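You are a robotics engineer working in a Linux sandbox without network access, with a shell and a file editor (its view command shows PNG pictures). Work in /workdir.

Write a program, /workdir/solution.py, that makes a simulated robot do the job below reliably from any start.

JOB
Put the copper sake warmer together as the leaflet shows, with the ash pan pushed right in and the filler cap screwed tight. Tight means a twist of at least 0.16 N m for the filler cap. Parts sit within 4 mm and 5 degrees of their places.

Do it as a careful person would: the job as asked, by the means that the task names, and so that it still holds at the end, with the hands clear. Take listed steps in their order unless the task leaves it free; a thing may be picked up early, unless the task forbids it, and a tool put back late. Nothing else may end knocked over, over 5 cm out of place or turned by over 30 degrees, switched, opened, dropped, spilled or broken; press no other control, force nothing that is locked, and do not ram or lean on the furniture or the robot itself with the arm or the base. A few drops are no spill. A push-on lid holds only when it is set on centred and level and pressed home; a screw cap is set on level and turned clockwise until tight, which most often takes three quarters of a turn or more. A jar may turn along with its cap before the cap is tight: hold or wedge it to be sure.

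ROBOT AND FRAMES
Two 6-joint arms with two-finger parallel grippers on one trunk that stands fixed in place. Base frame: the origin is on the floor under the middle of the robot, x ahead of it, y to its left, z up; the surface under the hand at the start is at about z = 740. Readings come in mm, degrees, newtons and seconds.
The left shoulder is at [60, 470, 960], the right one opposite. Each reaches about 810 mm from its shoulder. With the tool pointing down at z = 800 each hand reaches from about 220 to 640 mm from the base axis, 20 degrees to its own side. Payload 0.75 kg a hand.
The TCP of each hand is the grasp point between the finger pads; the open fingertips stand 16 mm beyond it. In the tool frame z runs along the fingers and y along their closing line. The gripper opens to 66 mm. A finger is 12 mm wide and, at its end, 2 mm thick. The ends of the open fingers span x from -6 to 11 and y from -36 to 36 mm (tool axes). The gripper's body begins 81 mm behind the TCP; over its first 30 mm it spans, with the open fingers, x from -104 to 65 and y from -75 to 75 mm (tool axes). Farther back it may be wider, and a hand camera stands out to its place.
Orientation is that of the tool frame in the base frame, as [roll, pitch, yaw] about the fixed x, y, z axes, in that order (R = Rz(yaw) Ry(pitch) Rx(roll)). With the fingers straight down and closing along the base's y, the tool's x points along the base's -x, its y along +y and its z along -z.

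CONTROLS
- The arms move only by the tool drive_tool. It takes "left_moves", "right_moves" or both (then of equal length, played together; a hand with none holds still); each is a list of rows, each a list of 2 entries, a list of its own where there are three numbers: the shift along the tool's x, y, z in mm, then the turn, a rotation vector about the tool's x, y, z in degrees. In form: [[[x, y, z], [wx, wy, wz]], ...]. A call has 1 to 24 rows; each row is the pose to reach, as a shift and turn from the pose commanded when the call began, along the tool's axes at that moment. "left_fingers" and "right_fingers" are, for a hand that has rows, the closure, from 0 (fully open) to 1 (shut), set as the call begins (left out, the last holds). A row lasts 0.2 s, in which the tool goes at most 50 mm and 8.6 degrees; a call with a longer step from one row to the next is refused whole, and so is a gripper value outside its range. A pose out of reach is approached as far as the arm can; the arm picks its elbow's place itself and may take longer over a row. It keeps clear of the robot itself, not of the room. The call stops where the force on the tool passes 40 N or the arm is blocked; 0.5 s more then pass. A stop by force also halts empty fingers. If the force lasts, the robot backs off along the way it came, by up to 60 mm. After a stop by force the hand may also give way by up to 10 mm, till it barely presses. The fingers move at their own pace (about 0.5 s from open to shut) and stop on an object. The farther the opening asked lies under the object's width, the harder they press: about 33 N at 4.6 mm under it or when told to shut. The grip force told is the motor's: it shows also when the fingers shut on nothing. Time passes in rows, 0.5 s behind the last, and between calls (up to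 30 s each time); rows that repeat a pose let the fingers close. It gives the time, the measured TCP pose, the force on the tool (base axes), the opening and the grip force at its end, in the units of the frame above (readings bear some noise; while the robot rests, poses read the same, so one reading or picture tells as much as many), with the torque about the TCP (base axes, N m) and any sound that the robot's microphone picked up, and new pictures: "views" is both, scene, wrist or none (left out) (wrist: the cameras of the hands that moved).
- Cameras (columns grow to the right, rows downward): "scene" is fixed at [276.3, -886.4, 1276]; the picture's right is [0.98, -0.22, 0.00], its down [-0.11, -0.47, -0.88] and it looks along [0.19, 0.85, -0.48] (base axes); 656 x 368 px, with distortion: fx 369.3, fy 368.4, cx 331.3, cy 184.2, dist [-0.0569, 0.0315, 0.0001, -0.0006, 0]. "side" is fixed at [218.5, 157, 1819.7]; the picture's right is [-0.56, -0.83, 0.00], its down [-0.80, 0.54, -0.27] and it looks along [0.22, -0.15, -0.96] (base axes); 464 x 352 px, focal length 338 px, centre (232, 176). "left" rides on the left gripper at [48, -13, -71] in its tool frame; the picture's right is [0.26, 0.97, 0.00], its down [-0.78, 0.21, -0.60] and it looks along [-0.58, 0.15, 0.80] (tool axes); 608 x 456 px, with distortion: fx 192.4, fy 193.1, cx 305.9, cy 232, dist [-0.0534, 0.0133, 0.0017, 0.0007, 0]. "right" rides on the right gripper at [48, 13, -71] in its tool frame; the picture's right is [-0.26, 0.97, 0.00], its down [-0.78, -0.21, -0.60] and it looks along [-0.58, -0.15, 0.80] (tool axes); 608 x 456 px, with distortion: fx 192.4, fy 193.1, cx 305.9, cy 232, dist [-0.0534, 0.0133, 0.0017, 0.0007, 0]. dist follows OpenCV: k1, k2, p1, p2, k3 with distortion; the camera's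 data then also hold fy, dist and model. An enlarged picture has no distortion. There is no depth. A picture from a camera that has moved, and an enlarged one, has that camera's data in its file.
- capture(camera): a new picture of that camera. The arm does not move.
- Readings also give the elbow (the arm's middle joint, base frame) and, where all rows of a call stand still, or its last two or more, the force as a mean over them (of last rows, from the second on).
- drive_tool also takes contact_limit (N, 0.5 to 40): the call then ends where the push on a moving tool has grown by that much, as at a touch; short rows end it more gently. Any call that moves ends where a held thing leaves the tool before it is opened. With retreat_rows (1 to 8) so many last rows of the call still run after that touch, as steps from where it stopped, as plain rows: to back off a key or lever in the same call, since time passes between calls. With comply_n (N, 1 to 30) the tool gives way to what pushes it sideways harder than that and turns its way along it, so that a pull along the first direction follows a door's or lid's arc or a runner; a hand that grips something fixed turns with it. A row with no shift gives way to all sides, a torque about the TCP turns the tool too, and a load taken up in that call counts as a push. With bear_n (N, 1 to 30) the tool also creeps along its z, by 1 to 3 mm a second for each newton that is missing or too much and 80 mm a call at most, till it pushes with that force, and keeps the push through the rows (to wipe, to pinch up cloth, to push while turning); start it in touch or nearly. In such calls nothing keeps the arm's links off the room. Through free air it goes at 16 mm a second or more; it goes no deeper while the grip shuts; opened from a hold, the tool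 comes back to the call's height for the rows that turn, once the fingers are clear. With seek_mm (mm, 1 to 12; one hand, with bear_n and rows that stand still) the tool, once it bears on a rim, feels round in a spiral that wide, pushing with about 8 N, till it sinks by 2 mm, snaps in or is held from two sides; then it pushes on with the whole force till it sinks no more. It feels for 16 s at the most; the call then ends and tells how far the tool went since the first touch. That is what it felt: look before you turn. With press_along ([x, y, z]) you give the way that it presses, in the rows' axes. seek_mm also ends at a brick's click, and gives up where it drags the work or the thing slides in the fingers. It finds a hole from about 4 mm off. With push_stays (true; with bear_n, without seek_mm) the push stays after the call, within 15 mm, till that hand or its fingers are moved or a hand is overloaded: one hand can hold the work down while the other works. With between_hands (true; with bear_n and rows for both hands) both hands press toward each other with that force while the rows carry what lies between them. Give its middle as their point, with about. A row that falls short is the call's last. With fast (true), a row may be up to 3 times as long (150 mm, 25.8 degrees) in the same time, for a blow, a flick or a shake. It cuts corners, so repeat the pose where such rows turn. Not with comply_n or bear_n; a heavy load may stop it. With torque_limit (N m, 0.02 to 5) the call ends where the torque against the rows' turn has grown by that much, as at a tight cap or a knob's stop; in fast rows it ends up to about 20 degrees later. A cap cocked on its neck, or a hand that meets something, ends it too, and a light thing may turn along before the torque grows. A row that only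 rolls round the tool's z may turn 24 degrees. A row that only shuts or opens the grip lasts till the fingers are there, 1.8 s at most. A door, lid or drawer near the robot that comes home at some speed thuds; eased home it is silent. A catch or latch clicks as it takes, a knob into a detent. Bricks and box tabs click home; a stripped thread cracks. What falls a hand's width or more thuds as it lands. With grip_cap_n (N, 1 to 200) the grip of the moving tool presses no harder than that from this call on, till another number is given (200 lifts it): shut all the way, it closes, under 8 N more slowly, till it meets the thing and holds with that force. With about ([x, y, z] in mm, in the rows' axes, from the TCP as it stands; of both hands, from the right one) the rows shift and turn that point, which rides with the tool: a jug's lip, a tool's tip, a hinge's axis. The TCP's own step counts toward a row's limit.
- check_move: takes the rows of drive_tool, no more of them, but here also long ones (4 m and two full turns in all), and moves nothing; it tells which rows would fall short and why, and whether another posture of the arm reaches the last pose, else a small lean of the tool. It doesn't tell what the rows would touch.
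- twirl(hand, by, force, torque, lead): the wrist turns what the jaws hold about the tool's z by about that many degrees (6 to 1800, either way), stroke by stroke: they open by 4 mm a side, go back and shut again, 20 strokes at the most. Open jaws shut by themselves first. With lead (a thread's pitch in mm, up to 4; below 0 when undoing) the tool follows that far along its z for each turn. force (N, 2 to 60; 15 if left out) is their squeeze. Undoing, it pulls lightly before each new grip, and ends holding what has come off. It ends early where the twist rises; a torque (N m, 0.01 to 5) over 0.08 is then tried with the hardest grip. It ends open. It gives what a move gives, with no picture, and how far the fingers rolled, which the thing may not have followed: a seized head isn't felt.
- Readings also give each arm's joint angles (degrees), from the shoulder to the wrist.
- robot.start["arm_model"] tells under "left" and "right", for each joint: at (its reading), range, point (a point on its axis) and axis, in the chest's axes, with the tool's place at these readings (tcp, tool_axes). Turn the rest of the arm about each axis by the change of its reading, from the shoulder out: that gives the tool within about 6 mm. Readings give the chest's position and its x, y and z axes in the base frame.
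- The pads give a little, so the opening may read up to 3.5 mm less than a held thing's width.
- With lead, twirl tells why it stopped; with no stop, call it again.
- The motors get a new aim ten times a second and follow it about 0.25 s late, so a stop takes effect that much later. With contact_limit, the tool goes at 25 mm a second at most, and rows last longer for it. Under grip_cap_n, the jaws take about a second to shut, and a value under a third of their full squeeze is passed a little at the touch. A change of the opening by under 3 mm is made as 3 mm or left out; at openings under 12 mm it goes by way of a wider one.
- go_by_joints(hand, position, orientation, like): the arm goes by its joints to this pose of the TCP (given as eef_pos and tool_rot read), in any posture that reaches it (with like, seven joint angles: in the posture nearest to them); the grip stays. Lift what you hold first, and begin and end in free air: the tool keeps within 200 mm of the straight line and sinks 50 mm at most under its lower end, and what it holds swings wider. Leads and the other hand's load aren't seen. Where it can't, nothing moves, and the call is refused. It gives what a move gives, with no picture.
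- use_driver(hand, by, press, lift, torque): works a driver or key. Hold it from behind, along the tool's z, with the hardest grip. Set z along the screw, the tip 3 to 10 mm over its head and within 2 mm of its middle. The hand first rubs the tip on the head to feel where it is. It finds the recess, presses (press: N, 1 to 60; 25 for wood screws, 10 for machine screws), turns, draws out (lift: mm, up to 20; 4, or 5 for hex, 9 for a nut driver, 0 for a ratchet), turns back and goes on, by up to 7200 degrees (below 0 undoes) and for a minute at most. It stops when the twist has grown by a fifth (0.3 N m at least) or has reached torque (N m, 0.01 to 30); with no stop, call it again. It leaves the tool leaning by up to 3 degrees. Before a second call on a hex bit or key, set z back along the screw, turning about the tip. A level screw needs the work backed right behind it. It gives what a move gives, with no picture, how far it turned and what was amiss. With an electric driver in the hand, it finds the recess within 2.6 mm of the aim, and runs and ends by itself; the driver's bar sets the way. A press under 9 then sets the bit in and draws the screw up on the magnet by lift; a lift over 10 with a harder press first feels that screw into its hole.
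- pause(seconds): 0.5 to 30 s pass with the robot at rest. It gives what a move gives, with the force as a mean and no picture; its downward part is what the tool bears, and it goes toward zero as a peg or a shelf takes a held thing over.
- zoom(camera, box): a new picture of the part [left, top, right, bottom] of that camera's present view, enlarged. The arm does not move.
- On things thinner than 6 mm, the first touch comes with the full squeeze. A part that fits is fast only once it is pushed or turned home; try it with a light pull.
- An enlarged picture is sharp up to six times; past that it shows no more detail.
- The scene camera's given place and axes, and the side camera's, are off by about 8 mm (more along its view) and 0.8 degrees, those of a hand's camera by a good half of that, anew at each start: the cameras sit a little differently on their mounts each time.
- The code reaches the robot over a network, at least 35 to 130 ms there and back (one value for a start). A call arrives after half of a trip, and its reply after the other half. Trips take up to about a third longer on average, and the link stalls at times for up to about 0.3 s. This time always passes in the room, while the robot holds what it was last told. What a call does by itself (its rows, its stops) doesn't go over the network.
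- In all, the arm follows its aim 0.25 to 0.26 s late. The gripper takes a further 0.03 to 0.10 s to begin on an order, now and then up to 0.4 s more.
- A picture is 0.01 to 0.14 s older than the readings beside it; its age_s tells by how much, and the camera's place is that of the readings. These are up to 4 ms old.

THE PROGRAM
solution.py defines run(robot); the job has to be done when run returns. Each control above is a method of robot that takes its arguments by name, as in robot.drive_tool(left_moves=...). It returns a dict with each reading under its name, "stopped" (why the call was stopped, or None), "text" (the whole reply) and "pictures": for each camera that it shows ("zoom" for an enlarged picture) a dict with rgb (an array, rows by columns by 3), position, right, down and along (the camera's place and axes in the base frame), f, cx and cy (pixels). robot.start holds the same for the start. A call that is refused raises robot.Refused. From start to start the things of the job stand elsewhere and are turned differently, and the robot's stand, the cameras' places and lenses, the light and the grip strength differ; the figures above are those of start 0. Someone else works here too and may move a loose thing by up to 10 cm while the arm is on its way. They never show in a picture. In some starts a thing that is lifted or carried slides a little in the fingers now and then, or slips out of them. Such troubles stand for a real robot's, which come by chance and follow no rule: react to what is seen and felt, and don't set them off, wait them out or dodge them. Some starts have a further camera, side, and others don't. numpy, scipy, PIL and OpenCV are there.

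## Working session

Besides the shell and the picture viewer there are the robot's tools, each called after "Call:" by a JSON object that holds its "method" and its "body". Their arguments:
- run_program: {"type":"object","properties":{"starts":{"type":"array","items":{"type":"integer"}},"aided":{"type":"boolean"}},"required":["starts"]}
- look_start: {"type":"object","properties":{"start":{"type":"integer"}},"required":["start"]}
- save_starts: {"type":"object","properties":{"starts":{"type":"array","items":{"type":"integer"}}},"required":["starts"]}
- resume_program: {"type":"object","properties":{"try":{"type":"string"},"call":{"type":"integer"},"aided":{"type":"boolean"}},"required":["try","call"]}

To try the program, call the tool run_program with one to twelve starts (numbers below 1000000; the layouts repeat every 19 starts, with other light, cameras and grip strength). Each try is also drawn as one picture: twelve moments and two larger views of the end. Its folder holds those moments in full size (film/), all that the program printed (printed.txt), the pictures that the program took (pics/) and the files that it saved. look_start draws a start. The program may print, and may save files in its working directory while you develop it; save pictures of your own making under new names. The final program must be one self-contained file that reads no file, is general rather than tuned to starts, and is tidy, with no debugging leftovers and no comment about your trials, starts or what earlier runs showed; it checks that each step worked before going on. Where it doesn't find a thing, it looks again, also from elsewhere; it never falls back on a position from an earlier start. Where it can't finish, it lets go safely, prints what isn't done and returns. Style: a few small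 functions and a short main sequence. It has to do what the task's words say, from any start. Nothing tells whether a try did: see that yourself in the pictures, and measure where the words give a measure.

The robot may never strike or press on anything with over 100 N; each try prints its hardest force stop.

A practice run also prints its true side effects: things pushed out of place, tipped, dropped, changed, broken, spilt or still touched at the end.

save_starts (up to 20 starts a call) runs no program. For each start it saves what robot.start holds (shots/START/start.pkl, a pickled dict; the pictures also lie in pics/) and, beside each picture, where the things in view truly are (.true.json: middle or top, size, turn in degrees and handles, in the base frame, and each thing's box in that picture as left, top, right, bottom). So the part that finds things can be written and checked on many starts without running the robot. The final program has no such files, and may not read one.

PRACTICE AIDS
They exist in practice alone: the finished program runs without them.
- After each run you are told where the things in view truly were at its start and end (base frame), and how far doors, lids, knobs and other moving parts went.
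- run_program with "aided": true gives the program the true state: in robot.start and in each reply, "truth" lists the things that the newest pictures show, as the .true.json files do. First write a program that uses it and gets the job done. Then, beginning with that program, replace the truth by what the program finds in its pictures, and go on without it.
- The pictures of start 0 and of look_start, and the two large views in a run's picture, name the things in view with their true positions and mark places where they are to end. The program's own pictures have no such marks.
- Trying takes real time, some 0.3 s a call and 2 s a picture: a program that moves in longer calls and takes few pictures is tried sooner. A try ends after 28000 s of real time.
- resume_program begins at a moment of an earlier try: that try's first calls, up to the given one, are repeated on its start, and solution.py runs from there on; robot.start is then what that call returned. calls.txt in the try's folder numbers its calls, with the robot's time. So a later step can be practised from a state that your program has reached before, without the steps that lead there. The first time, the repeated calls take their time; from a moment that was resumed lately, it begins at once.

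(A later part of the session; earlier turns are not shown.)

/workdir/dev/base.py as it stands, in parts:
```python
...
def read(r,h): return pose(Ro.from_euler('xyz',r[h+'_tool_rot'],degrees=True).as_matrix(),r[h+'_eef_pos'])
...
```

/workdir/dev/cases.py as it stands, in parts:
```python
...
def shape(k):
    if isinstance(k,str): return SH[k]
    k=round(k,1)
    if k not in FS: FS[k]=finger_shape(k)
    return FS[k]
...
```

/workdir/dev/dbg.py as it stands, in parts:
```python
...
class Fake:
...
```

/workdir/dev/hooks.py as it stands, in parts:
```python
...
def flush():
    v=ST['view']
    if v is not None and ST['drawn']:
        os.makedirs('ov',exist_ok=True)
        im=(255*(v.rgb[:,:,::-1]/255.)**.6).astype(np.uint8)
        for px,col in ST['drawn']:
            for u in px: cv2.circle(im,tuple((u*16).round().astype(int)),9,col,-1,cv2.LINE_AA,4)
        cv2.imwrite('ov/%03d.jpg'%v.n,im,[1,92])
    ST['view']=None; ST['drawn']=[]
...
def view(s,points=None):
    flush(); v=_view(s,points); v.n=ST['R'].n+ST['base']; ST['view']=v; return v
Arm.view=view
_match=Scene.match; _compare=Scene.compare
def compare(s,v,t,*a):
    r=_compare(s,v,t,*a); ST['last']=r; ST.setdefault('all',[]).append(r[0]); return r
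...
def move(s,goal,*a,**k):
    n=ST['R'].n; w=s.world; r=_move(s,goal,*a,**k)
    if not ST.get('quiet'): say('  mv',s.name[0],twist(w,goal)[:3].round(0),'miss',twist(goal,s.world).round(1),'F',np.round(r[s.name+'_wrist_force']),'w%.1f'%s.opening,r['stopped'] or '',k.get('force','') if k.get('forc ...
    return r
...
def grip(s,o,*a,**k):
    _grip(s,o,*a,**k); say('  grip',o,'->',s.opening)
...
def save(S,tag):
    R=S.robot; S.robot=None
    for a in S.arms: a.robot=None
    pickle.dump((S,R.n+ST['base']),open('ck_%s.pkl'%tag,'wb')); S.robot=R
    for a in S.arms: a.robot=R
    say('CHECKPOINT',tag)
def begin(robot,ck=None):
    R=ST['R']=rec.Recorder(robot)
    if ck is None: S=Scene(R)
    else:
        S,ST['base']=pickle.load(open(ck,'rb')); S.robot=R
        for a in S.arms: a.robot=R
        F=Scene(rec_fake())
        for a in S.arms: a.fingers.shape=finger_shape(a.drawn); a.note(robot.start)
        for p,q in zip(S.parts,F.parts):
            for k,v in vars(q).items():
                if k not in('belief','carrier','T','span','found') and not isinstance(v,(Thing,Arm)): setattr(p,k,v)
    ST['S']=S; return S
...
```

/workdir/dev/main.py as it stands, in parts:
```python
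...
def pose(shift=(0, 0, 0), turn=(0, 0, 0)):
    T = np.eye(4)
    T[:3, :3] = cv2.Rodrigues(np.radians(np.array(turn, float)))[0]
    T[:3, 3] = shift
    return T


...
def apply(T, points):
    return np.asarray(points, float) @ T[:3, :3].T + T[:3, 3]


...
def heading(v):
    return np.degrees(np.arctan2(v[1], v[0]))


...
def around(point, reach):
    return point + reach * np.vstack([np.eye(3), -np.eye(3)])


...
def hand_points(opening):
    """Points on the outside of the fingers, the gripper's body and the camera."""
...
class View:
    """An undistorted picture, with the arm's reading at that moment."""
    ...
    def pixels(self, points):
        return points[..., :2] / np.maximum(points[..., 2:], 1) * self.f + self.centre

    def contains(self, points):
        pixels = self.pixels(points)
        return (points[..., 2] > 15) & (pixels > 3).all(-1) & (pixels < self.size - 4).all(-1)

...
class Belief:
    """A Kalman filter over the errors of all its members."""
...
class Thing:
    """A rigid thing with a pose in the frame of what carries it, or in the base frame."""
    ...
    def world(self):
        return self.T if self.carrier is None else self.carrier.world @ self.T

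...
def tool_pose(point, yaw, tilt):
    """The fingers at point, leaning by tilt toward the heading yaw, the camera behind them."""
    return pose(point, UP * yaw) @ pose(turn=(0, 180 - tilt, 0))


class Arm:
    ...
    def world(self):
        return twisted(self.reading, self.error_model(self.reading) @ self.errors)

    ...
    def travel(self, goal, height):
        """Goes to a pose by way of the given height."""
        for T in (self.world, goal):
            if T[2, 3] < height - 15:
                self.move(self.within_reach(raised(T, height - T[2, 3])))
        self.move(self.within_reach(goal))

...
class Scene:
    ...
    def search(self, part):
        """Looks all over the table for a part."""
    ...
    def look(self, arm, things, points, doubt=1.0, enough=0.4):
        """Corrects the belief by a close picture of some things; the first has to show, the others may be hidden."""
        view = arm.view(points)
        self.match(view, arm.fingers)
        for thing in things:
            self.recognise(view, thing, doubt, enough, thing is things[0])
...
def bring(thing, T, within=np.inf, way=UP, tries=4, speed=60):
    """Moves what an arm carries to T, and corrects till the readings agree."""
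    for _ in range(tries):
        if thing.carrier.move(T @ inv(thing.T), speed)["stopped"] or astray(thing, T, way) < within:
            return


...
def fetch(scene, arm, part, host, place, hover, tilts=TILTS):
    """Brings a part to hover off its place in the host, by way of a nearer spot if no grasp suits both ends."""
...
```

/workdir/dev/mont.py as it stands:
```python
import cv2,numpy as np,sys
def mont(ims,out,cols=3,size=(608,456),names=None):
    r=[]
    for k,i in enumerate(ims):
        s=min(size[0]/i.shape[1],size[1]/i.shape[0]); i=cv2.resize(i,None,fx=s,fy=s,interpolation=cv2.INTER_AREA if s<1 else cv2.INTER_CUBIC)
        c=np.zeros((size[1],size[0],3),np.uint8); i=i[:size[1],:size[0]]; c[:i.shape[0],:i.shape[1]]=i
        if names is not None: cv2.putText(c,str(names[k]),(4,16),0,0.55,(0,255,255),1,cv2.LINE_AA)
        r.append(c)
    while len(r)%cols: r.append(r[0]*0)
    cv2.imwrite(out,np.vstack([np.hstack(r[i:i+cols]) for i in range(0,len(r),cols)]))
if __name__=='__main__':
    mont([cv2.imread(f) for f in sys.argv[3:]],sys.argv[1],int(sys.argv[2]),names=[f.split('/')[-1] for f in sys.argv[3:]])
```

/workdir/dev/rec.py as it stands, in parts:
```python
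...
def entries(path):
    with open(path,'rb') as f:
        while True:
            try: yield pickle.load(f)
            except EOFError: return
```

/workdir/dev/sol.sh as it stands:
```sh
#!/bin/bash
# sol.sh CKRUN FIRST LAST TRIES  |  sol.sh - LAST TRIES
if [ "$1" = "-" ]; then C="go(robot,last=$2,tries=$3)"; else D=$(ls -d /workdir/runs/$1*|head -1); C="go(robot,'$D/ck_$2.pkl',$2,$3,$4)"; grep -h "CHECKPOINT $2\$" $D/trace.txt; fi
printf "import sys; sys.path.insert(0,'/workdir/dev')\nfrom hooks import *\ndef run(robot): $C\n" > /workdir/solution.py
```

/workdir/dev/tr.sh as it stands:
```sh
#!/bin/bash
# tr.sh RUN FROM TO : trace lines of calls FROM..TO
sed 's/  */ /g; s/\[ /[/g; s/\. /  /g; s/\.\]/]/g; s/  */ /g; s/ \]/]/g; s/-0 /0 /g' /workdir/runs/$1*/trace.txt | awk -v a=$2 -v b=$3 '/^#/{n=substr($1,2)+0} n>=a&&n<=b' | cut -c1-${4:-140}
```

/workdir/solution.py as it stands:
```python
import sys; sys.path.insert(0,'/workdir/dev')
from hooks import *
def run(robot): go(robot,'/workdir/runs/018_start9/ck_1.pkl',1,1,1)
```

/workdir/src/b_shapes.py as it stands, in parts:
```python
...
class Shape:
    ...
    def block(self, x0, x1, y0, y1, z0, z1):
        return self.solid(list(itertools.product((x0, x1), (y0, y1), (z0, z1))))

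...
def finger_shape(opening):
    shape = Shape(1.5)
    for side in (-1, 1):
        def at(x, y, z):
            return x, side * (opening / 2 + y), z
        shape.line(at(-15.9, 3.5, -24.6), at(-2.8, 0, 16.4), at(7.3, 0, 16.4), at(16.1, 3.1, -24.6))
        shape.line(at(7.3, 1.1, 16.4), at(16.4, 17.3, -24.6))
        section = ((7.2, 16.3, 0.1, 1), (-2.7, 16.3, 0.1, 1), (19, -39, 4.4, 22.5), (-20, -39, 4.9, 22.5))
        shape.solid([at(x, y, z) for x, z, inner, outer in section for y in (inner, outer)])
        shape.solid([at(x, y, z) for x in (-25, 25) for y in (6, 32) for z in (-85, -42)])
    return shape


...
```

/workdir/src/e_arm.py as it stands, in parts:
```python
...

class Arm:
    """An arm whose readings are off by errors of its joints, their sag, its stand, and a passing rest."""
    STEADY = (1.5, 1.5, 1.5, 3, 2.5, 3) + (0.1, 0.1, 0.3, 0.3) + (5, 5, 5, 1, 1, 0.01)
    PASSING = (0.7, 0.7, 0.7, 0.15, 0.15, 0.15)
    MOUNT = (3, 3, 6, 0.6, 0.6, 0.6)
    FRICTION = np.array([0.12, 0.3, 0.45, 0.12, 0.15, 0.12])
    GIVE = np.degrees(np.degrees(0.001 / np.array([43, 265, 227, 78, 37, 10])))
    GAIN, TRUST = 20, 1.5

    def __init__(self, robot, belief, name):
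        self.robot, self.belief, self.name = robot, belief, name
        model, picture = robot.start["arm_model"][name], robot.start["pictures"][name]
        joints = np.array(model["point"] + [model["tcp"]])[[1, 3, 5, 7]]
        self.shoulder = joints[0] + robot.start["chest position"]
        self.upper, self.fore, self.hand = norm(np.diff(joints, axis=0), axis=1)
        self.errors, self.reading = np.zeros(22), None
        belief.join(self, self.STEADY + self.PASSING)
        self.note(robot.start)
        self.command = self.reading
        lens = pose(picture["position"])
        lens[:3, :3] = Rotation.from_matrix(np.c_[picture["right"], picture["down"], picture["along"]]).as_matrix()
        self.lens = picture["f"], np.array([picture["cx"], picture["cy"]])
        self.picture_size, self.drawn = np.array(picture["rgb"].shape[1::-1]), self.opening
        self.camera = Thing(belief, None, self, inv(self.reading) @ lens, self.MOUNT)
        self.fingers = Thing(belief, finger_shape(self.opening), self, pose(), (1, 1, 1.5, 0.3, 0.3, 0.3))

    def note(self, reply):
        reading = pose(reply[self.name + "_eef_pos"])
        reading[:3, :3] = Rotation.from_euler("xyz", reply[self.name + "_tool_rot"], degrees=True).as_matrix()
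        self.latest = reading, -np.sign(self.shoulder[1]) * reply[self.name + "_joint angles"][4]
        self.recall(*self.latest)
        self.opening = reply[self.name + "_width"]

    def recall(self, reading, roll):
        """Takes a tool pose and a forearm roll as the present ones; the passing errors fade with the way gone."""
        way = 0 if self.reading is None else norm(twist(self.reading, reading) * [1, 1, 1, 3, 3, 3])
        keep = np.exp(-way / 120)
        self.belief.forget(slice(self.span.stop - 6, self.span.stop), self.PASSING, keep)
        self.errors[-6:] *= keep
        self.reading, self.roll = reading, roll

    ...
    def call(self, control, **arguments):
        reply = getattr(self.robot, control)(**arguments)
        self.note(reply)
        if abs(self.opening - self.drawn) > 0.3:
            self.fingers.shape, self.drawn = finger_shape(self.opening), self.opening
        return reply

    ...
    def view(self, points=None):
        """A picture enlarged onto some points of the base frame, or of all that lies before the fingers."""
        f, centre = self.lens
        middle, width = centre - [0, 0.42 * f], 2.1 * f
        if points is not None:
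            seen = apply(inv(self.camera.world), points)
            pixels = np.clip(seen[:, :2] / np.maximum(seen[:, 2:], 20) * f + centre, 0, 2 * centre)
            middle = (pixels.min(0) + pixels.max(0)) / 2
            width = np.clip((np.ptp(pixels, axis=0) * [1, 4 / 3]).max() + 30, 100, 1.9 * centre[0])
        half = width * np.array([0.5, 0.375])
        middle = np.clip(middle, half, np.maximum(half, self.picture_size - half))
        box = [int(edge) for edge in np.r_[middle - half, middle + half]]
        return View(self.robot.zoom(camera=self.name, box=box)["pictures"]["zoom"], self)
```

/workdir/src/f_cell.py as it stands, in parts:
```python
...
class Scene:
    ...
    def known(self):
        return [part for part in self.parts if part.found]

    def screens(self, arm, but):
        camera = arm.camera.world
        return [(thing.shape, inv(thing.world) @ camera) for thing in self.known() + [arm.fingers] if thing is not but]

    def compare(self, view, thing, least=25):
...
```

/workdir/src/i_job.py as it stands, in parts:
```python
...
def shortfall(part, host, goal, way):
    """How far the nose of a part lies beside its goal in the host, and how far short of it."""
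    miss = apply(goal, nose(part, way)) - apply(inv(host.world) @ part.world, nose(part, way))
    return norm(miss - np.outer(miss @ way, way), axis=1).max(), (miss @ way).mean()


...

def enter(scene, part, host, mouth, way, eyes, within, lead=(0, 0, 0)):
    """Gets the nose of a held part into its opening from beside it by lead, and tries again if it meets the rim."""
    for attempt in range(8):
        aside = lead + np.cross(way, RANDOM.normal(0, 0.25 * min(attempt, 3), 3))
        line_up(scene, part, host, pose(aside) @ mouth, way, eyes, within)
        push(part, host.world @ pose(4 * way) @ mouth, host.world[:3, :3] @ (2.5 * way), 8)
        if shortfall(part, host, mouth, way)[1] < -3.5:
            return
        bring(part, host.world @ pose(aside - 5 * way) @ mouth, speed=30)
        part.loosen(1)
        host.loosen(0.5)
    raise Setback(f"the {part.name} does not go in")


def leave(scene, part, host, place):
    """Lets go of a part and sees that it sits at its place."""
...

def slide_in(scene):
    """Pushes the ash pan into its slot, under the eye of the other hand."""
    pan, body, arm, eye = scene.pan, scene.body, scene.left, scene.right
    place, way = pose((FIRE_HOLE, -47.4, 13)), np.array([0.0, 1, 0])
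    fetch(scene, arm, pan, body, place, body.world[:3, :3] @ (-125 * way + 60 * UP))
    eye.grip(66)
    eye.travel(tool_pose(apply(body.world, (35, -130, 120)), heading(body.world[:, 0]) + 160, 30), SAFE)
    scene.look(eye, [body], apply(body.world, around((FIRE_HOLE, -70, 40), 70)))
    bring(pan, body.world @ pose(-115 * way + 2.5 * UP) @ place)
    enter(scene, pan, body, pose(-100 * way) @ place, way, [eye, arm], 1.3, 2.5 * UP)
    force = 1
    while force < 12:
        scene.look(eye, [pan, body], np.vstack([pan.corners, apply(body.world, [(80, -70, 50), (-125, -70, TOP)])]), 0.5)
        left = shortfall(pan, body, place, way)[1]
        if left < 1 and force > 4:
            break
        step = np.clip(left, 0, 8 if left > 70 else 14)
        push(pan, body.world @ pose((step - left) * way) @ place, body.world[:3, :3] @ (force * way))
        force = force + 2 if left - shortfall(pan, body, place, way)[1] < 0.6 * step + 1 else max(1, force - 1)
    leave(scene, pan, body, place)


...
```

```bash
cd /workdir; python - <<'E'
def sub(f,a,b):
    s=open(f).read(); assert a in s,(f,a); open(f,'w').write(s.replace(a,b))
f='src/e_arm.py'
sub(f,'''class Arm:
''','''def camera_pose(picture):
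    T = pose(picture["position"])
    T[:3, :3] = Rotation.from_matrix(np.c_[picture["right"], picture["down"], picture["along"]]).as_matrix()
    return T


class Arm:
''')
sub(f,'''        self.command = self.reading
        lens = pose(picture["position"])
        lens[:3, :3] = Rotation.from_matrix(np.c_[picture["right"], picture["down"], picture["along"]]).as_matrix()
''','''        self.command, self.mount = self.reading, inv(self.reading) @ camera_pose(picture)
''')
sub(f,"Thing(belief, None, self, inv(self.reading) @ lens, self.MOUNT)","Thing(belief, None, self, self.mount, self.MOUNT)")
sub(f,'''        self.note(reply)
        if abs''','''        for arm in self.belief.members:
            if isinstance(arm, Arm):
                arm.note(reply)
        if abs''')
sub(f,'''        return View(self.robot.zoom(camera=self.name, box=box)["pictures"]["zoom"], self)
''','''        picture = self.robot.zoom(camera=self.name, box=box)["pictures"]["zoom"]
        self.latest = camera_pose(picture) @ inv(self.mount), self.roll
        self.recall(*self.latest)
        return View(picture, self)
''')
sub('src/f_cell.py','''        camera = arm.camera.world
        return [(thing.shape, inv(thing.world) @ camera) for thing in self.known() + [arm.fingers] if thing is not but]
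''','''        camera, things = arm.camera.world, self.known() + [self.left.fingers, self.right.fingers]
        return [(thing.shape, inv(thing.world) @ camera) for thing in things if thing is not but]
''')
sub('src/b_shapes.py','''for z in (-85, -42)])
    return shape
''','''for z in (-85, -42)])
    return shape.block(-30, 30, -75, 75, -125, -81)
''')
sub('dev/hooks.py','''        for a in S.arms: a.fingers.shape=finger_shape(a.drawn); a.note(robot.start)
''','''        for a in S.arms:
            a.fingers.shape=finger_shape(a.drawn)
            if a.name+'_eef_pos' in robot.start: a.note(robot.start)
            if not hasattr(a,'mount'):
                st=next(rec.entries(os.path.dirname(ck)+'/log.pkl'))[2]; a.mount=Arm(Fake(st),Belief(),a.name).mount
''')
E
cat dev/rec.py dev/dbg.py; dev/sol.sh 018 1 3 1
```

```text
import pickle,time
class Recorder:
    """Passes calls on to the robot and keeps them."""
    def __init__(s,robot): s.robot=robot; s.start=robot.start; s.Refused=robot.Refused; s.n=0; s.file=open('log.pkl','wb'); s.put(('start',{},robot.start))
    def put(s,e): pickle.dump(e,s.file); s.file.flush()
    def __getattr__(s,name):
        if name.startswith('__'): raise AttributeError(name)
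        def f(**k):
            r=getattr(s.robot,name)(**k); s.n+=1; s.last=r; s.put((name,k,r)); return r
        return f
def entries(path):
    with open(path,'rb') as f:
        while True:
            try: yield pickle.load(f)
            except EOFError: return
import pickle,numpy as np,cv2
import build; M=build.load()
from main import *
np.set_printoptions(precision=2,suppress=True,linewidth=220)
KEY={'copper warmer body':'body','ash pan':'ash pan','iron fire pot':'fire pot','charcoal briquette':'briquette','snack grill':'grill','bath cover':'bath cover','tin beaker':'beaker','beaker lid':'beaker lid','sake thermometer':'thermometer','filler cap':'filler cap'}
def tpose(t):
    T=pose([*t['centre'][:2],t['foot_top_z'][0]],[0,0,t['yaw']])
    return T@pose([-27.5,0,0]) if KEY[t['name']]=='body' else T
class Fake:
    def __init__(s,start): s.start=start
def overlay(S,view,things,k=1,gain=.6,text=''):
    im=(255*(view.rgb[:,:,::-1]/255.)**gain).astype(np.uint8); im=cv2.resize(im,None,fx=k,fy=k,interpolation=cv2.INTER_CUBIC)
    for th in things:
        th,T,col=th if isinstance(th,tuple) else (th,inv(view.arm.camera.world)@th.world,(0,255,0))
        E=visible(view,th.shape,T,S.screens(view.arm,th))
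        for u in (view.pixels(apply(T,E[:,:3]))+.5)*k-.5: cv2.circle(im,tuple((u*16).round().astype(int)),10,col,-1,cv2.LINE_AA,4)
    cv2.putText(im,text,(4,im.shape[0]-8),0,.55,(0,255,255),1,cv2.LINE_AA)
    return im
def undistorted(p,f=None):
    K=np.array([[p['f'],0,p['cx']],[0,p['fy'],p['cy']],[0,0,1]]); K2=K.copy(); K2[1,1]=p['f']
    return dict(p,rgb=cv2.undistort(p['rgb'],K,np.array(p['dist']),None,K2))
#149 CHECKPOINT 1
```

Call:
{"method": "resume_program", "body": {"try": "018_start9", "call": 149}}

```text
start 9: the program ran to its end; ended at 368 s after 115 calls; force stops 4, the hardest at 40 N; side effects: kd drawer is still touched; picture: runs/027_start9/film.png
truly, at the start (base frame, mm): copper warmer body middle [570.0, -40.0, 809.0], turned -89.0 degrees; ash pan middle [446.0, 184.0, 755.0], turned -87.0 degrees; iron fire pot middle [544.0, 289.0, 778.0], turned -88.0 degrees; charcoal briquette middle [418.0, 310.0, 763.0], turned -64.0 degrees; snack grill middle [643.0, 192.0, 772.0], turned -3.0 degrees; bath cover middle [504.0, -390.0, 757.0], turned -94.0 degrees; tin beaker middle [630.0, -258.0, 798.0], turned -92.0 degrees; beaker lid middle [368.0, -43.0, 754.0], turned -89.0 degrees; tin beaker middle [643.0, -327.0, 798.0], turned -97.0 degrees; beaker lid middle [453.0, -188.0, 754.0], turned -101.0 degrees; sake thermometer middle [629.0, 354.0, 786.0], turned -90.0 degrees; filler cap middle [421.0, 61.0, 749.0], turned -90.0 degrees
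truly, at the end (base frame, mm): copper warmer body middle [574.0, -75.0, 814.0], turned -119.0 degrees; ash pan middle [566.0, 44.0, 781.0], turned -119.0 degrees; iron fire pot middle [544.0, 289.0, 778.0], turned -88.0 degrees; charcoal briquette middle [418.0, 310.0, 763.0], turned -64.0 degrees; snack grill middle [643.0, 192.0, 772.0], turned -3.0 degrees; bath cover middle [504.0, -390.0, 757.0], turned -94.0 degrees; tin beaker middle [630.0, -258.0, 798.0], turned -92.0 degrees; beaker lid middle [283.0, -98.0, 754.0], turned -89.0 degrees; tin beaker middle [643.0, -327.0, 798.0], turned -97.0 degrees; beaker lid middle [464.0, -239.0, 754.0], turned -101.0 degrees; sake thermometer middle [629.0, 354.0, 786.0], turned -90.0 degrees; filler cap middle [324.0, -159.0, 749.0], turned -105.0 degrees; sake warmer leaflet middle [839.0, 7.0, 873.0], turned -79.0 degrees
setback 1 the ash pan is not where it was
FAILED Missing('the ash pan is not where it was')
```

```bash
cd /workdir; dev/tr.sh 027 168 400 125 | grep -v "see l" | head -120
```

```text
#168 mv r [1 -1 -118] miss [1.3 0.7 1 0 0 -0.2] F [0 3 4] w65.6 
#169 see r body 0.90 n92 [0.7 0.1 0.4 0.2 0 -0.1]
#170 mv l [10 -7 -56] miss [2.5 -1.9 1.5 0.3 -0.1 0.1] F [-4 6 3] w15.4 
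#170 line_up ash pan body
#171 see r ash pan 0.88 n367 [0.8 0.5 -0.1 -0.2 0.1 0]
#171 see r body 0.83 n40 [0 0.1 0.1 0 0 0]
#172 off 2.2 short 10.8
#173 mv l [7 0 -2] miss [1 -2.5 1 -0.4 -0.1 -0.2] F [-3 3 2] w15.4 
#174 see r ash pan 0.84 n396 [0.3 0.1 -0.2 -0.1 0 0.1]
#174 see r body 0.72 n18 [0.1 0 0 0 0 0]
#175 off 2.9 short 2.0
#176 mv l [0 2 -1] miss [-0.2 0.1 -0.7 -0.2 0.1 0.2] F [-1 1 2] w15.4 
#177 see r ash pan 0.85 n374 [-0.1 0.1 0 0 0 -0.1]
#177 see r body 0.73 n18 [0 0 0 0 0 0]
#178 off 1.3 short 2.3
#179 mv l [6 -2 -2] miss [-1.9 0.3 -1 -0.6 0.7 1.3] F [-11 10 3] w15.4 
#179 off 3.4 short -2.0
#180 mv l [-7 2 3] miss [-1.1 1.4 -1.9 0.2 0 0.1] F [4 -8 -10] w15.4 
#180 line_up ash pan body
#181 see r ash pan 0.86 n362 [-0.4 -0.1 0.6 1 -0.1 0.7]
#181 see r body 0.82 n38 [0 -0.1 0 0 0 0]
#182 off 3.0 short 6.4
#183 mv l [3 -2 1] miss [0.3 -2 1 -0.5 0 0] F [-4 8 1] w15.4 
#184 see r ash pan 0.86 n388 [0.1 0.1 -0.1 0 0 0]
#184 see r body 0.71 n17 [0.1 0 0 0 0 0]
#185 off 2.4 short 1.1
#186 mv l [-1 2 -1] miss [-0.7 2.6 -1.1 0.4 0.1 -0] F [1 -1 3] w15.4 
#187 see r ash pan 0.85 n390 [0 -0.1 0 -0.1 0.1 0]
#187 see r body 0.83 n37 [0 0.1 0 0 0 -0]
#188 off 3.2 short 4.0
#189 mv l [1 -3 1] miss [0.2 0.8 0 0.2 0 -0.3] F [-3 6 2] w15.4 
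#190 see r ash pan 0.85 n388 [0.2 0.1 -0.2 0 0 0]
#190 see r body 0.75 n18 [0 0 0 0 0 0]
#191 off 0.5 short 2.2
#192 mv l [6 -2 -2] miss [-2.7 0.6 -1.1 0 0.5 0.5] F [-12 11 3] w15.4 
#192 off 2.3 short -1.1
#193 mv l [-6 2 3] miss [-0.6 1.4 -0.9 0 0.1 0.3] F [6 -8 -8] w15.4 
#193 line_up ash pan body
#194 see r ash pan 0.88 n350 [0.2 0.5 1.2 1.9 -0.8 -0.6]
#194 see r body 0.85 n36 [-0.2 0 0 0 0 0]
#195 off 2.4 short 5.5
#196 mv l [3 -2 2] miss [0.3 -1.6 1.1 0 -0.2 -0.3] F [-5 7 2] w15.4 
#197 see r ash pan 0.84 n381 [0.1 -0.2 0.1 0 0 0]
#197 see r body 0.87 n18 [0 0 0 0 0 0]
#198 off 2.9 short 1.5
#199 mv l [0 2 -1] miss [-1.1 0.9 -1.4 0.1 0.3 0] F [0 -2 2] w15.4 
#200 see r ash pan 0.86 n364 [-0.2 0 0.3 0 0.1 -0]
#200 see r body 0.85 n37 [0 0 0 0 0 0]
#201 off 1.9 short 3.6
#202 mv l [1 -1 1] miss [-0.2 -0.1 -0.2 0 0.1 0.1] F [-2 1 -4] w15.4 
#203 see r ash pan 0.86 n367 [0.3 0.4 -0.3 0 0 -0]
#203 see r body 0.81 n19 [0 0.1 0 0 0 -0]
#204 off 0.7 short 2.0
#205 mv l [6 -1 -3] miss [-2.8 0 -0.6 0 0.4 0] F [-12 10 4] w15.4 
#205 off 1.6 short -1.2
#206 mv l [-6 2 4] miss [1.5 1.1 -0.6 0 0 0.2] F [7 -9 -10] w15.4 
#206 line_up ash pan body
#207 see r ash pan 0.87 n343 [-0.1 0.1 1.3 2 -0.2 -0.1]
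#207 see r body 0.90 n20 [-0.1 0.1 0 0 0 0]
#208 off 3.5 short 4.3
#209 mv l [2 -2 1] miss [0 -2.1 1.5 -0.2 -0.2 -0.2] F [-4 8 0] w15.4 
#210 see r ash pan 0.84 n360 [0.1 0 -0.1 0 0 -0]
#210 see r body 0.89 n18 [0.1 0 0 0 0 0]
#211 off 3.4 short 1.5
#212 mv l [0 2 -2] miss [-1.2 0.3 -1 0 0 0.2] F [1 0 2] w15.4 
#213 see r ash pan 0.86 n364 [-0.1 -0.3 0.1 0 0.1 -0.1]
#213 see r body 0.82 n20 [0 -0.2 0 0 0 -0]
#214 off 0.9 short 3.5
#215 mv l [7 -3 -3] miss [1 -0.4 0.8 -0.3 0.1 0.3] F [-9 6 4] w15.4 
#215 off 0.9 short -5.1
#216 see r ash pan 0.68 n334 [0.1 -0.1 -0.2 -0.1 0.1 -0.2]
#216 see r body 0.76 n288 [0.6 -0.6 -0.1 -0.1 0 -0.1]
#216 off 0.7 short 94.5
#217 mv l [8 -2 -1] miss [-7.2 0.5 -2.5 0.4 0.7 0.5] F [-14 12 4] w15.4 
#217 off 4.3 short 93.7
#218 see r ash pan 0.67 n311 [-0.5 0.4 1 2 0.1 0.5]
#218 see r body 0.76 n306 [0.2 0.1 -0.1 0 0 -0]
#218 off 1.1 short 93.9
#219 mv l [8 -1 3] miss [-5.8 0.6 -2.8 0 0.7 0.6] F [-14 11 4] w15.4 
#219 off 4.2 short 91.8
#220 see r ash pan 0.69 n297 [-0.3 0.1 1.1 1.7 0.2 0.4]
#220 see r body 0.77 n306 [0 0 0 0 0 0]
#220 off 1.1 short 91.9
#221 mv l [8 -1 3] miss [-1.4 0.1 -1 -0.4 0.3 0.8] F [-14 12 3] w15.4 
#221 off 2.0 short 85.4
#222 see r ash pan 0.68 n276 [0.2 0 0.2 0.4 0.2 0]
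#222 see r body 0.76 n307 [0 0 0 0 0 0]
#222 off 1.2 short 85.5
#223 mv l [8 -2 1] miss [-2.8 -0.2 -1.2 -0.3 0.7 0.8] F [-16 12 4] w15.4 
#223 off 2.7 short 80.3
#224 see r ash pan 0.68 n256 [-0.2 0.2 0.7 0.8 0 0]
#224 see r body 0.77 n305 [0 0 0 0 0 0]
#224 off 1.3 short 80.2
#225 mv l [8 -1 1] miss [2.9 -0.9 -0.7 -0.6 0.1 0.9] F [-16 11 4] w15.4 
#225 off 1.9 short 69.2
#226 see r ash pan 0.66 n255 [0.5 -0.2 -0.1 0.1 0 -0.1]
#226 see r body 0.77 n304 [0.2 0 -0.1 0 0 -0]
#226 off 1.6 short 69.4
#227 mv l [14 -4 1] miss [-1.2 0.1 -2 -0.6 0.4 0.7] F [-16 13 4] w15.4 
#227 off 3.0 short 56.6
#228 see r ash pan 0.69 n228 [-0.1 0.3 0.7 0.8 -0.1 0.1]
#228 see r body 0.76 n295 [0 0 0 0 0 -0]
#228 off 1.9 short 56.5
#229 mv l [14 -4 2] miss [-2.9 1.1 -2.9 -0.3 0.6 0.7] F [-16 13 4] w15.4 
#229 off 4.5 short 45.8
#230 see r ash pan 0.68 n193 [0.1 0 0.8 1.5 0.1 0.1]
#230 see r body 0.73 n266 [0.1 0 -0.1 0 0 -0]
#230 off 2.1 short 46.1
#231 mv l [14 -4 3] miss [-3.1 1.2 -2 -0.2 0.5 0.6] F [-16 14 5] w15.4 
#231 off 3.4 short 35.5
#232 see r ash pan 0.69 n152 [-0.1 0.3 0.6 0.5 0 -0.2]
#232 see r body 0.75 n210 [0 0.1 0 0 0 -0]
#232 off 2.3 short 35.5
#233 mv l [13 -4 2] miss [-4.1 1.4 -1.8 0.1 0.8 1] F [-18 16 6] w15.4 
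#233 off 4.0 short 26.0
#234 see r ash pan 0.75 n136 [0 -0.1 0.3 0.5 0 -0.2]
#234 see r body 0.79 n156 [0.1 0.2 0 0 0 -0]
#234 off 3.1 short 26.4
#235 mv l [13 -4 2] miss [-5.4 2.2 -1.3 0.6 1.3 1] F [-17 17 9] w15.4 
#235 off 4.9 short 18.5
```

```bash
cd /workdir; dev/tr.sh 027 236 400 150 | grep -v "see l" | head -60;  python dev/mont.py /tmp/m.jpg 2 runs/027_start9/ov/{203,234,238,242}.jpg
```

```text
#236 see r ash pan 0.74 n127 [0.2 0.7 0.2 0.6 -0.1 0.1]
#236 see r body 0.78 n140 [0 0 0 0 0 -0]
#236 off 4.0 short 17.9
#237 mv l [13 -4 1] miss [-3 -1.1 -1.5 0.4 0.5 0.2] F [-23 20 7] w15.4 
#237 off 3.2 short 6.6
#238 see r ash pan 0.78 n115 [0 0.2 0.3 0.1 0.2 0.1]
#238 see r body 0.29/0.78 n104 [3.1 9.2 0 0 0 -0.4]
#238 off 3.2 short 16.2
#239 mv l [13 -4 1] miss [-6.4 -2.5 -1.1 0.2 0.6 0.7] F [-23 19 9] w15.4 
#239 off 3.6 short 7.8
#240 see r ash pan 0.78 n107 [0 0.3 0.4 0.2 0.3 0.3]
#240 see r body 0.15/0.82 n90 [3.7 9.2 0 -0.1 -0.1 0.1]
#240 off 2.2 short 16.7
#241 mv l [14 -3 1] miss [-2 -1.1 -0.9 0 0.1 0] F [-22 18 6] w15.4 
#241 off 2.0 short 4.4
#242 see r ash pan 0.82 n105 [-0.2 0.1 0.3 0.2 0.4 -0.1]
#242 see r body 0.12/0.87 n89 [2.6 10.7 0 -0.1 -0.1 -1.1]
#242 off 1.5 short 16.6
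#243 mv l [14 -3 1] miss [-0.9 0.9 0.4 0.3 0.3 -0.1] F [-22 19 9] w15.4 
#243 off 0.5 short 3.8
#244 see r ash pan 0.82 n105 [0.1 0.3 0.1 0.1 0.4 0]
#244 see r body 0.18/0.78 n84 [0.5 12.1 0 0 0 -1]
#244 off 1.1 short 16.9
#245 mv l [14 -4 -0] miss [-3.2 -1.1 1.1 0.4 0.4 0.1] F [-25 21 10] w15.4 
#245 off 1.9 short 5.7
#246 see r ash pan 0.82 n106 [-0.2 0 0.1 0.3 0.5 0]
#246 see r body 0.14/0.80 n83 [1.7 11 0 0 0 -0.6]
#246 off 0.9 short 17.4
#247 mv l [14 -3 -1] miss [-5.8 -2.1 1.3 0.6 0.5 0.2] F [-21 17 9] w15.4 
#247 off 3.6 short 8.3
#248 see r ash pan 0.84 n99 [-0.2 0.4 0.5 0.1 0.2 0.1]
#248 see r body 0.08/0.77 n84 [2.5 10.2 0.1 0 0 -0.2]
#248 off 1.2 short 18.4
#249 mv l [14 -3 -2] miss [-0.2 0.5 0.4 0.1 0.1 -0.7] F [-26 21 9] w15.4 
#249 off 1.0 short 4.8
#250 see r ash pan 0.86 n76 [0 -0.1 -0.2 0 0 -0]
#250 see r body 0.21/0.89 n92 [2.3 9.2 0.2 -0.1 0 -1.6]
#250 off 1.6 short 16.1
#251 mv l [13 -5 -0] miss [0.3 1.3 0.3 -0.1 0.2 -0.6] F [-24 21 7] w15.4 
#251 off 0.3 short 2.3
#252 see r ash pan 0.79 n75 [0.2 0.1 0 -0.1 -0.1 0.1]
#252 see r body 0.09/0.89 n92 [1.6 12 0.1 -0.1 0 -1.5]
#252 off 2.2 short 16.3
#253 mv l [13 -5 -0] miss [1.9 2.5 0.5 0.4 0.3 -0.7] F [-25 22 8] w15.4 
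#253 off 1.9 short 1.6
#254 see r ash pan 0.80 n65 [-0.1 0.2 -0.1 0.1 -0.3 -0]
#254 see r body 0.27/0.89 n98 [0.6 12.1 0.1 -0.1 0 -2.2]
#254 off 3.1 short 16.4
#255 mv l [13 -6 -0] miss [2.4 3.2 0.4 0.3 0.4 -0.4] F [-25 23 8] w15.4 
#255 off 3.3 short 1.7
#256 see r ash pan 0.79 n58 [-0.3 0 -0.1 0.1 -0.1 -0]
#256 see r body 0.25/0.84 n105 [0.6 12.2 0.2 0 -0.1 -2.5]
#256 off 4.6 short 17.3
#257 mv l [12 -7 -0] miss [-0.8 6 1.6 0.2 0.4 0.1] F [11 -9 -2] w15.4 stopped in row 6 (left hand): the force on the tool passed its limit at 40 N (th
#257 off 5.2 short 6.9
#258 see r ash pan 0.72 n51 [-0.3 -0.6 -0.6 -0.1 0.5 -0.3]
#258 see r body 0.49/0.86 n109 [-0.7 6.6 0.2 0 0 -2.1]
#258 off 4.9 short 16.8
#259 mv l [12 -8 -1] miss [-11.7 7.5 3.5 1 0.1 1.4] F [2 -2 -5] w15.7 stopped in row 3 (left hand): the force on the tool passed its limit at 40 N (th
#259 off 4.7 short 16.9
```

View /tmp/m.jpg

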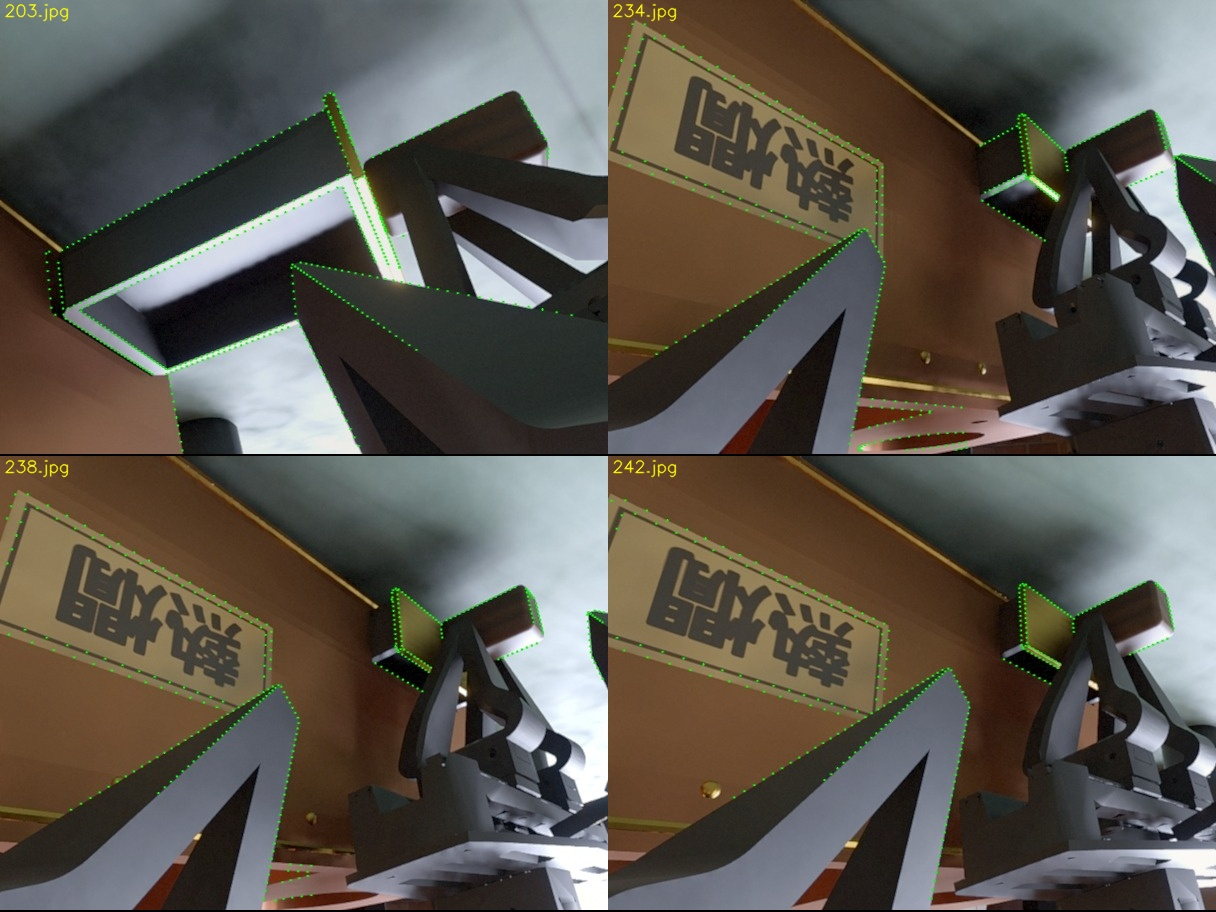

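```bash
cd /workdir; grep take runs/027_start9/trace.txt; ls runs/027_start9/film; sed -n 236,242p runs/027_start9/calls.txt | cut -c1-100; cat > /tmp/q.py <<'E'
import sys; sys.path.insert(0,'/workdir/dev')
from rec import entries
for i,(n,k,r) in enumerate(entries('/workdir/runs/027_start9/log.pkl')):
    if i+149 in (217,233,237,239,241,243): print(i+149,r['left_eef_pos'],r['left_tool_rot'],r['left_wrist_force'],r['left_wrist_torque'],r['text'][-150:] if i+149==237 else '')
E
python /tmp/q.py
```

```text
#149 take left ash pan tilt20 hd90
00_257s.png
01_271s.png
02_271s.png
03_287s.png
04_302s.png
05_302s.png
06_319s.png
07_319s.png
08_336s.png
09_354s.png
10_354s.png
11_368s.png
236 342.3 s zoom
237 344.2 s drive_tool
238 344.3 s zoom
239 346.3 s drive_tool
240 346.3 s zoom
241 348.3 s drive_tool
242 348.3 s zoom
217 [322.2, 120.4, 773.9] [-179.6, 15.4, 163.8] [-13.7, 12.0, 4.0] [-0.21, -0.17, 0.08] 
233 [391.4, 103.3, 775.1] [-179.0, 7.9, 163.3] [-17.8, 16.4, 6.4] [-0.03, -0.74, 0.16] 
237 [409.4, 95.9, 775.5] [-179.4, 7.0, 162.5] [-22.7, 19.5, 7.0] [-1.1, -1.66, 0.04] bout the tool's z of: [200.0, -140.0]
chest position: [-0.5, 0.2, 960.0]
chest axes: [[1.0, 0.0, 0.0004], [0.0, 1.0, -0.0003], [-0.0004, 0.0003, 1.0]]
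239 [416.2, 89.1, 775.8] [-179.0, 6.9, 162.6] [-22.7, 18.9, 8.6] [-0.99, -2.01, 0.2] 
241 [427.8, 84.9, 775.9] [-178.6, 7.2, 161.7] [-22.1, 18.0, 6.1] [-0.78, -1.66, 0.04] 
243 [440.6, 82.5, 777.2] [-178.4, 6.7, 160.5] [-22.2, 18.8, 9.1] [-0.86, -1.79, 0.03] 
```

View /workdir/runs/027_start9/film.png

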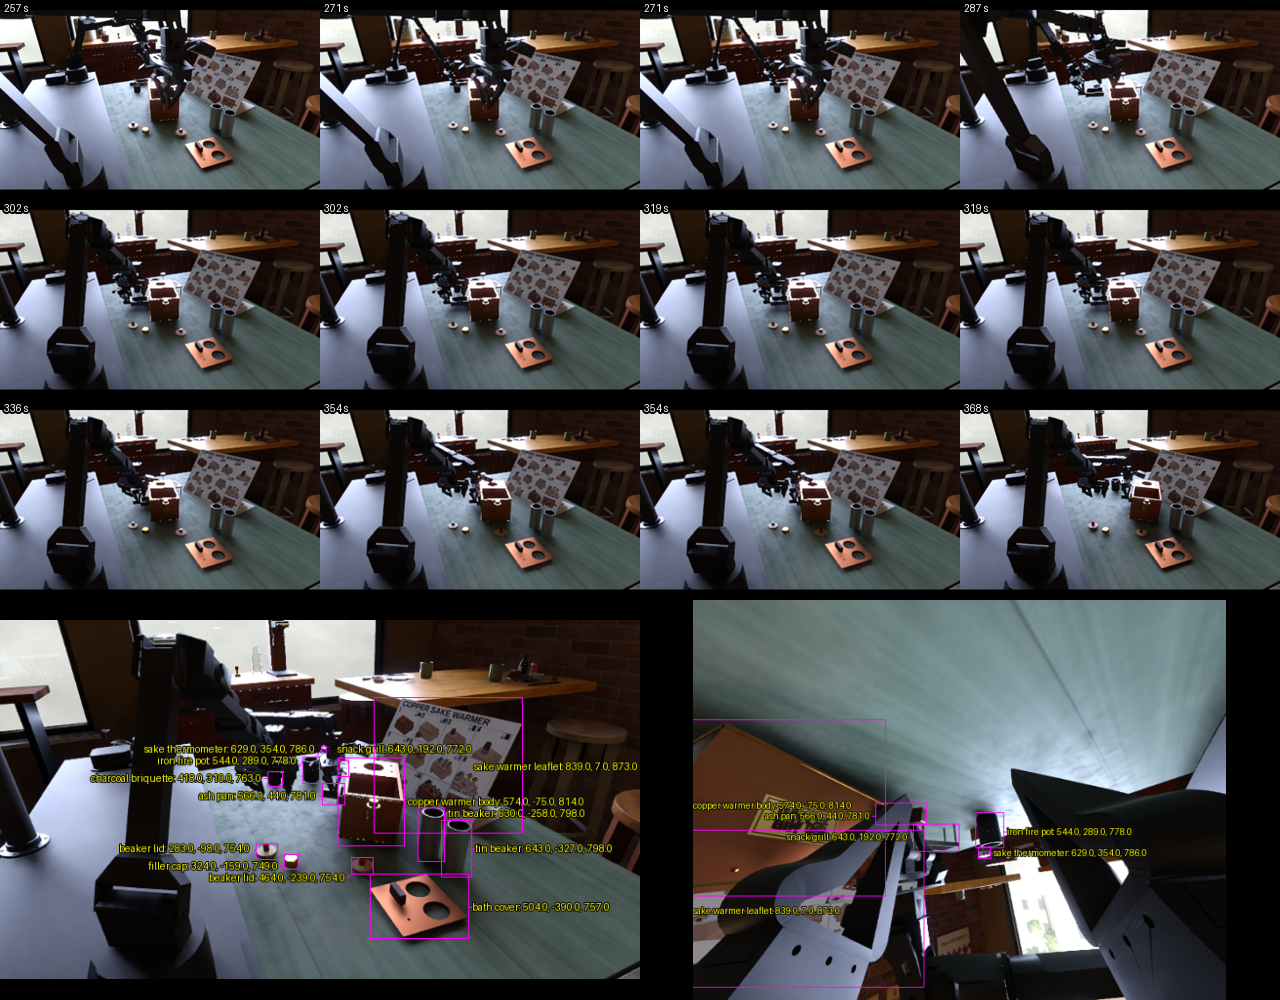

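```bash
cd /workdir; cat > /tmp/ed.py <<'E'
def sub(f,a,b):
    f='/workdir/'+f; s=open(f).read(); assert s.count(a)==1,(f,a,s.count(a)); open(f,'w').write(s.replace(a,b))
def redef(f,name,new):
    """replace a top-level def"""
    import re
    f='/workdir/'+f; s=open(f).read(); m=re.search(r'^def %s\(.*?(?=^\n\n(?:def |class |# -|[A-Z_]+ =)|\Z)'%name,s,re.S|re.M); assert m,name
    tail='\n\n' if m.end()==len(s) else ''
    open(f,'w').write(s[:m.start()]+new.strip('\n')+'\n'+tail+s[m.end():])
E
cp /tmp/ed.py dev/ed.py; cd dev; python - <<'E'
from ed import *
redef('src/i_job.py','slide_in','''
def shove(scene, pan, body, place, way, eye):
    """Pushes the pan home in steps, harder while it does not advance. The hand keeps its lean."""
    held, force, expected = inv(pan.T), 3, np.inf
    while force < 12:
        scene.look(eye, [pan, body], np.vstack([pan.corners, apply(body.world, [(80, -70, 50), (-125, -70, TOP)])]), 0.5)
        left = shortfall(pan, body, place, way)[1]
        if left < 1:
            return
        force = force + 2 if left > expected else max(2, force - 1)
        step = min(left + 1, 8 if left > 70 else 14)
        expected = left - 0.5 * step
        pan.carrier.move(body.world @ pose((step - left) * way) @ place @ held, 20, body.world[:3, :3] @ (force * way))


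def slide_in(scene):
    """Pushes the ash pan into its slot, under the eye of the other hand."""
    pan, body, arm, eye = scene.pan, scene.body, scene.left, scene.right
    place, way = pose((FIRE_HOLE, -47.4, 13)), np.array([0.0, 1, 0])
    fetch(scene, arm, pan, body, place, body.world[:3, :3] @ (-125 * way + 60 * UP), (30, 35, 40))
    eye.grip(66)
    eye.travel(tool_pose(apply(body.world, (35, -130, 120)), heading(body.world[:, 0]) + 160, 30), SAFE)
    scene.look(eye, [body], apply(body.world, around((FIRE_HOLE, -70, 40), 70)))
    bring(pan, body.world @ pose(-115 * way + UP) @ place)
    enter(scene, pan, body, pose(-100 * way) @ place, way, [eye, arm], 1.3, UP, 5)
    shove(scene, pan, body, place, way, eye)
    leave(scene, pan, body, place)
''')
sub('src/i_job.py','within, lead=(0, 0, 0)):','within, lead=(0, 0, 0), force=2.5):')
sub('src/i_job.py','(2.5 * way), 8)','(force * way), 8)')
sub('dev/hooks.py','''ST['view']=v; return v''','''ST['view']=v
    o=[a for a in ST['S'].arms if a is not s][0]; P=apply(inv(v.T)@o.world,hand_points(o.opening)); P=P[v.contains(P)]
    if len(P): ST['drawn'].append((v.pixels(P),(255,0,255)))
    return v''')
sub('dev/hooks.py',"cv2.circle(im,tuple((u*16).round().astype(int)),9,col,-1","cv2.circle(im,tuple((u*16).round().astype(int)),40 if col==(255,0,255) else 9,col,-1")
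E
cd ..; dev/sol.sh 018 1 3 1
```

```text
#149 CHECKPOINT 1
```

Call:
{"method": "resume_program", "body": {"try": "018_start9", "call": 149}}

```text
start 9: the program ran to its end; ended at 426 s after 144 calls; force stops 0; side effects: none; picture: runs/028_start9/film.png
truly, at the start (base frame, mm): copper warmer body middle [570.0, -40.0, 809.0], turned -89.0 degrees; ash pan middle [446.0, 184.0, 755.0], turned -87.0 degrees; iron fire pot middle [544.0, 289.0, 778.0], turned -88.0 degrees; charcoal briquette middle [418.0, 310.0, 763.0], turned -64.0 degrees; snack grill middle [643.0, 192.0, 772.0], turned -3.0 degrees; bath cover middle [504.0, -390.0, 757.0], turned -94.0 degrees; tin beaker middle [630.0, -258.0, 798.0], turned -92.0 degrees; beaker lid middle [368.0, -43.0, 754.0], turned -89.0 degrees; tin beaker middle [643.0, -327.0, 798.0], turned -97.0 degrees; beaker lid middle [453.0, -188.0, 754.0], turned -101.0 degrees; sake thermometer middle [629.0, 354.0, 786.0], turned -90.0 degrees; filler cap middle [421.0, 61.0, 749.0], turned -90.0 degrees
truly, at the end (base frame, mm): copper warmer body middle [471.0, -18.0, 809.0], turned -107.0 degrees; ash pan middle [457.0, 90.0, 768.0], turned -107.0 degrees; iron fire pot middle [500.0, 76.0, 844.0], turned -123.0 degrees; charcoal briquette middle [500.0, 75.0, 875.0], turned -81.0 degrees; snack grill middle [643.0, 192.0, 772.0], turned -3.0 degrees; bath cover middle [504.0, -390.0, 757.0], turned -94.0 degrees; tin beaker middle [630.0, -258.0, 798.0], turned -92.0 degrees; beaker lid middle [283.0, -98.0, 754.0], turned -89.0 degrees; tin beaker middle [643.0, -327.0, 798.0], turned -97.0 degrees; beaker lid middle [464.0, -239.0, 754.0], turned -101.0 degrees; sake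 thermometer middle [629.0, 354.0, 786.0], turned -90.0 degrees; filler cap middle [324.0, -159.0, 749.0], turned -105.0 degrees
```

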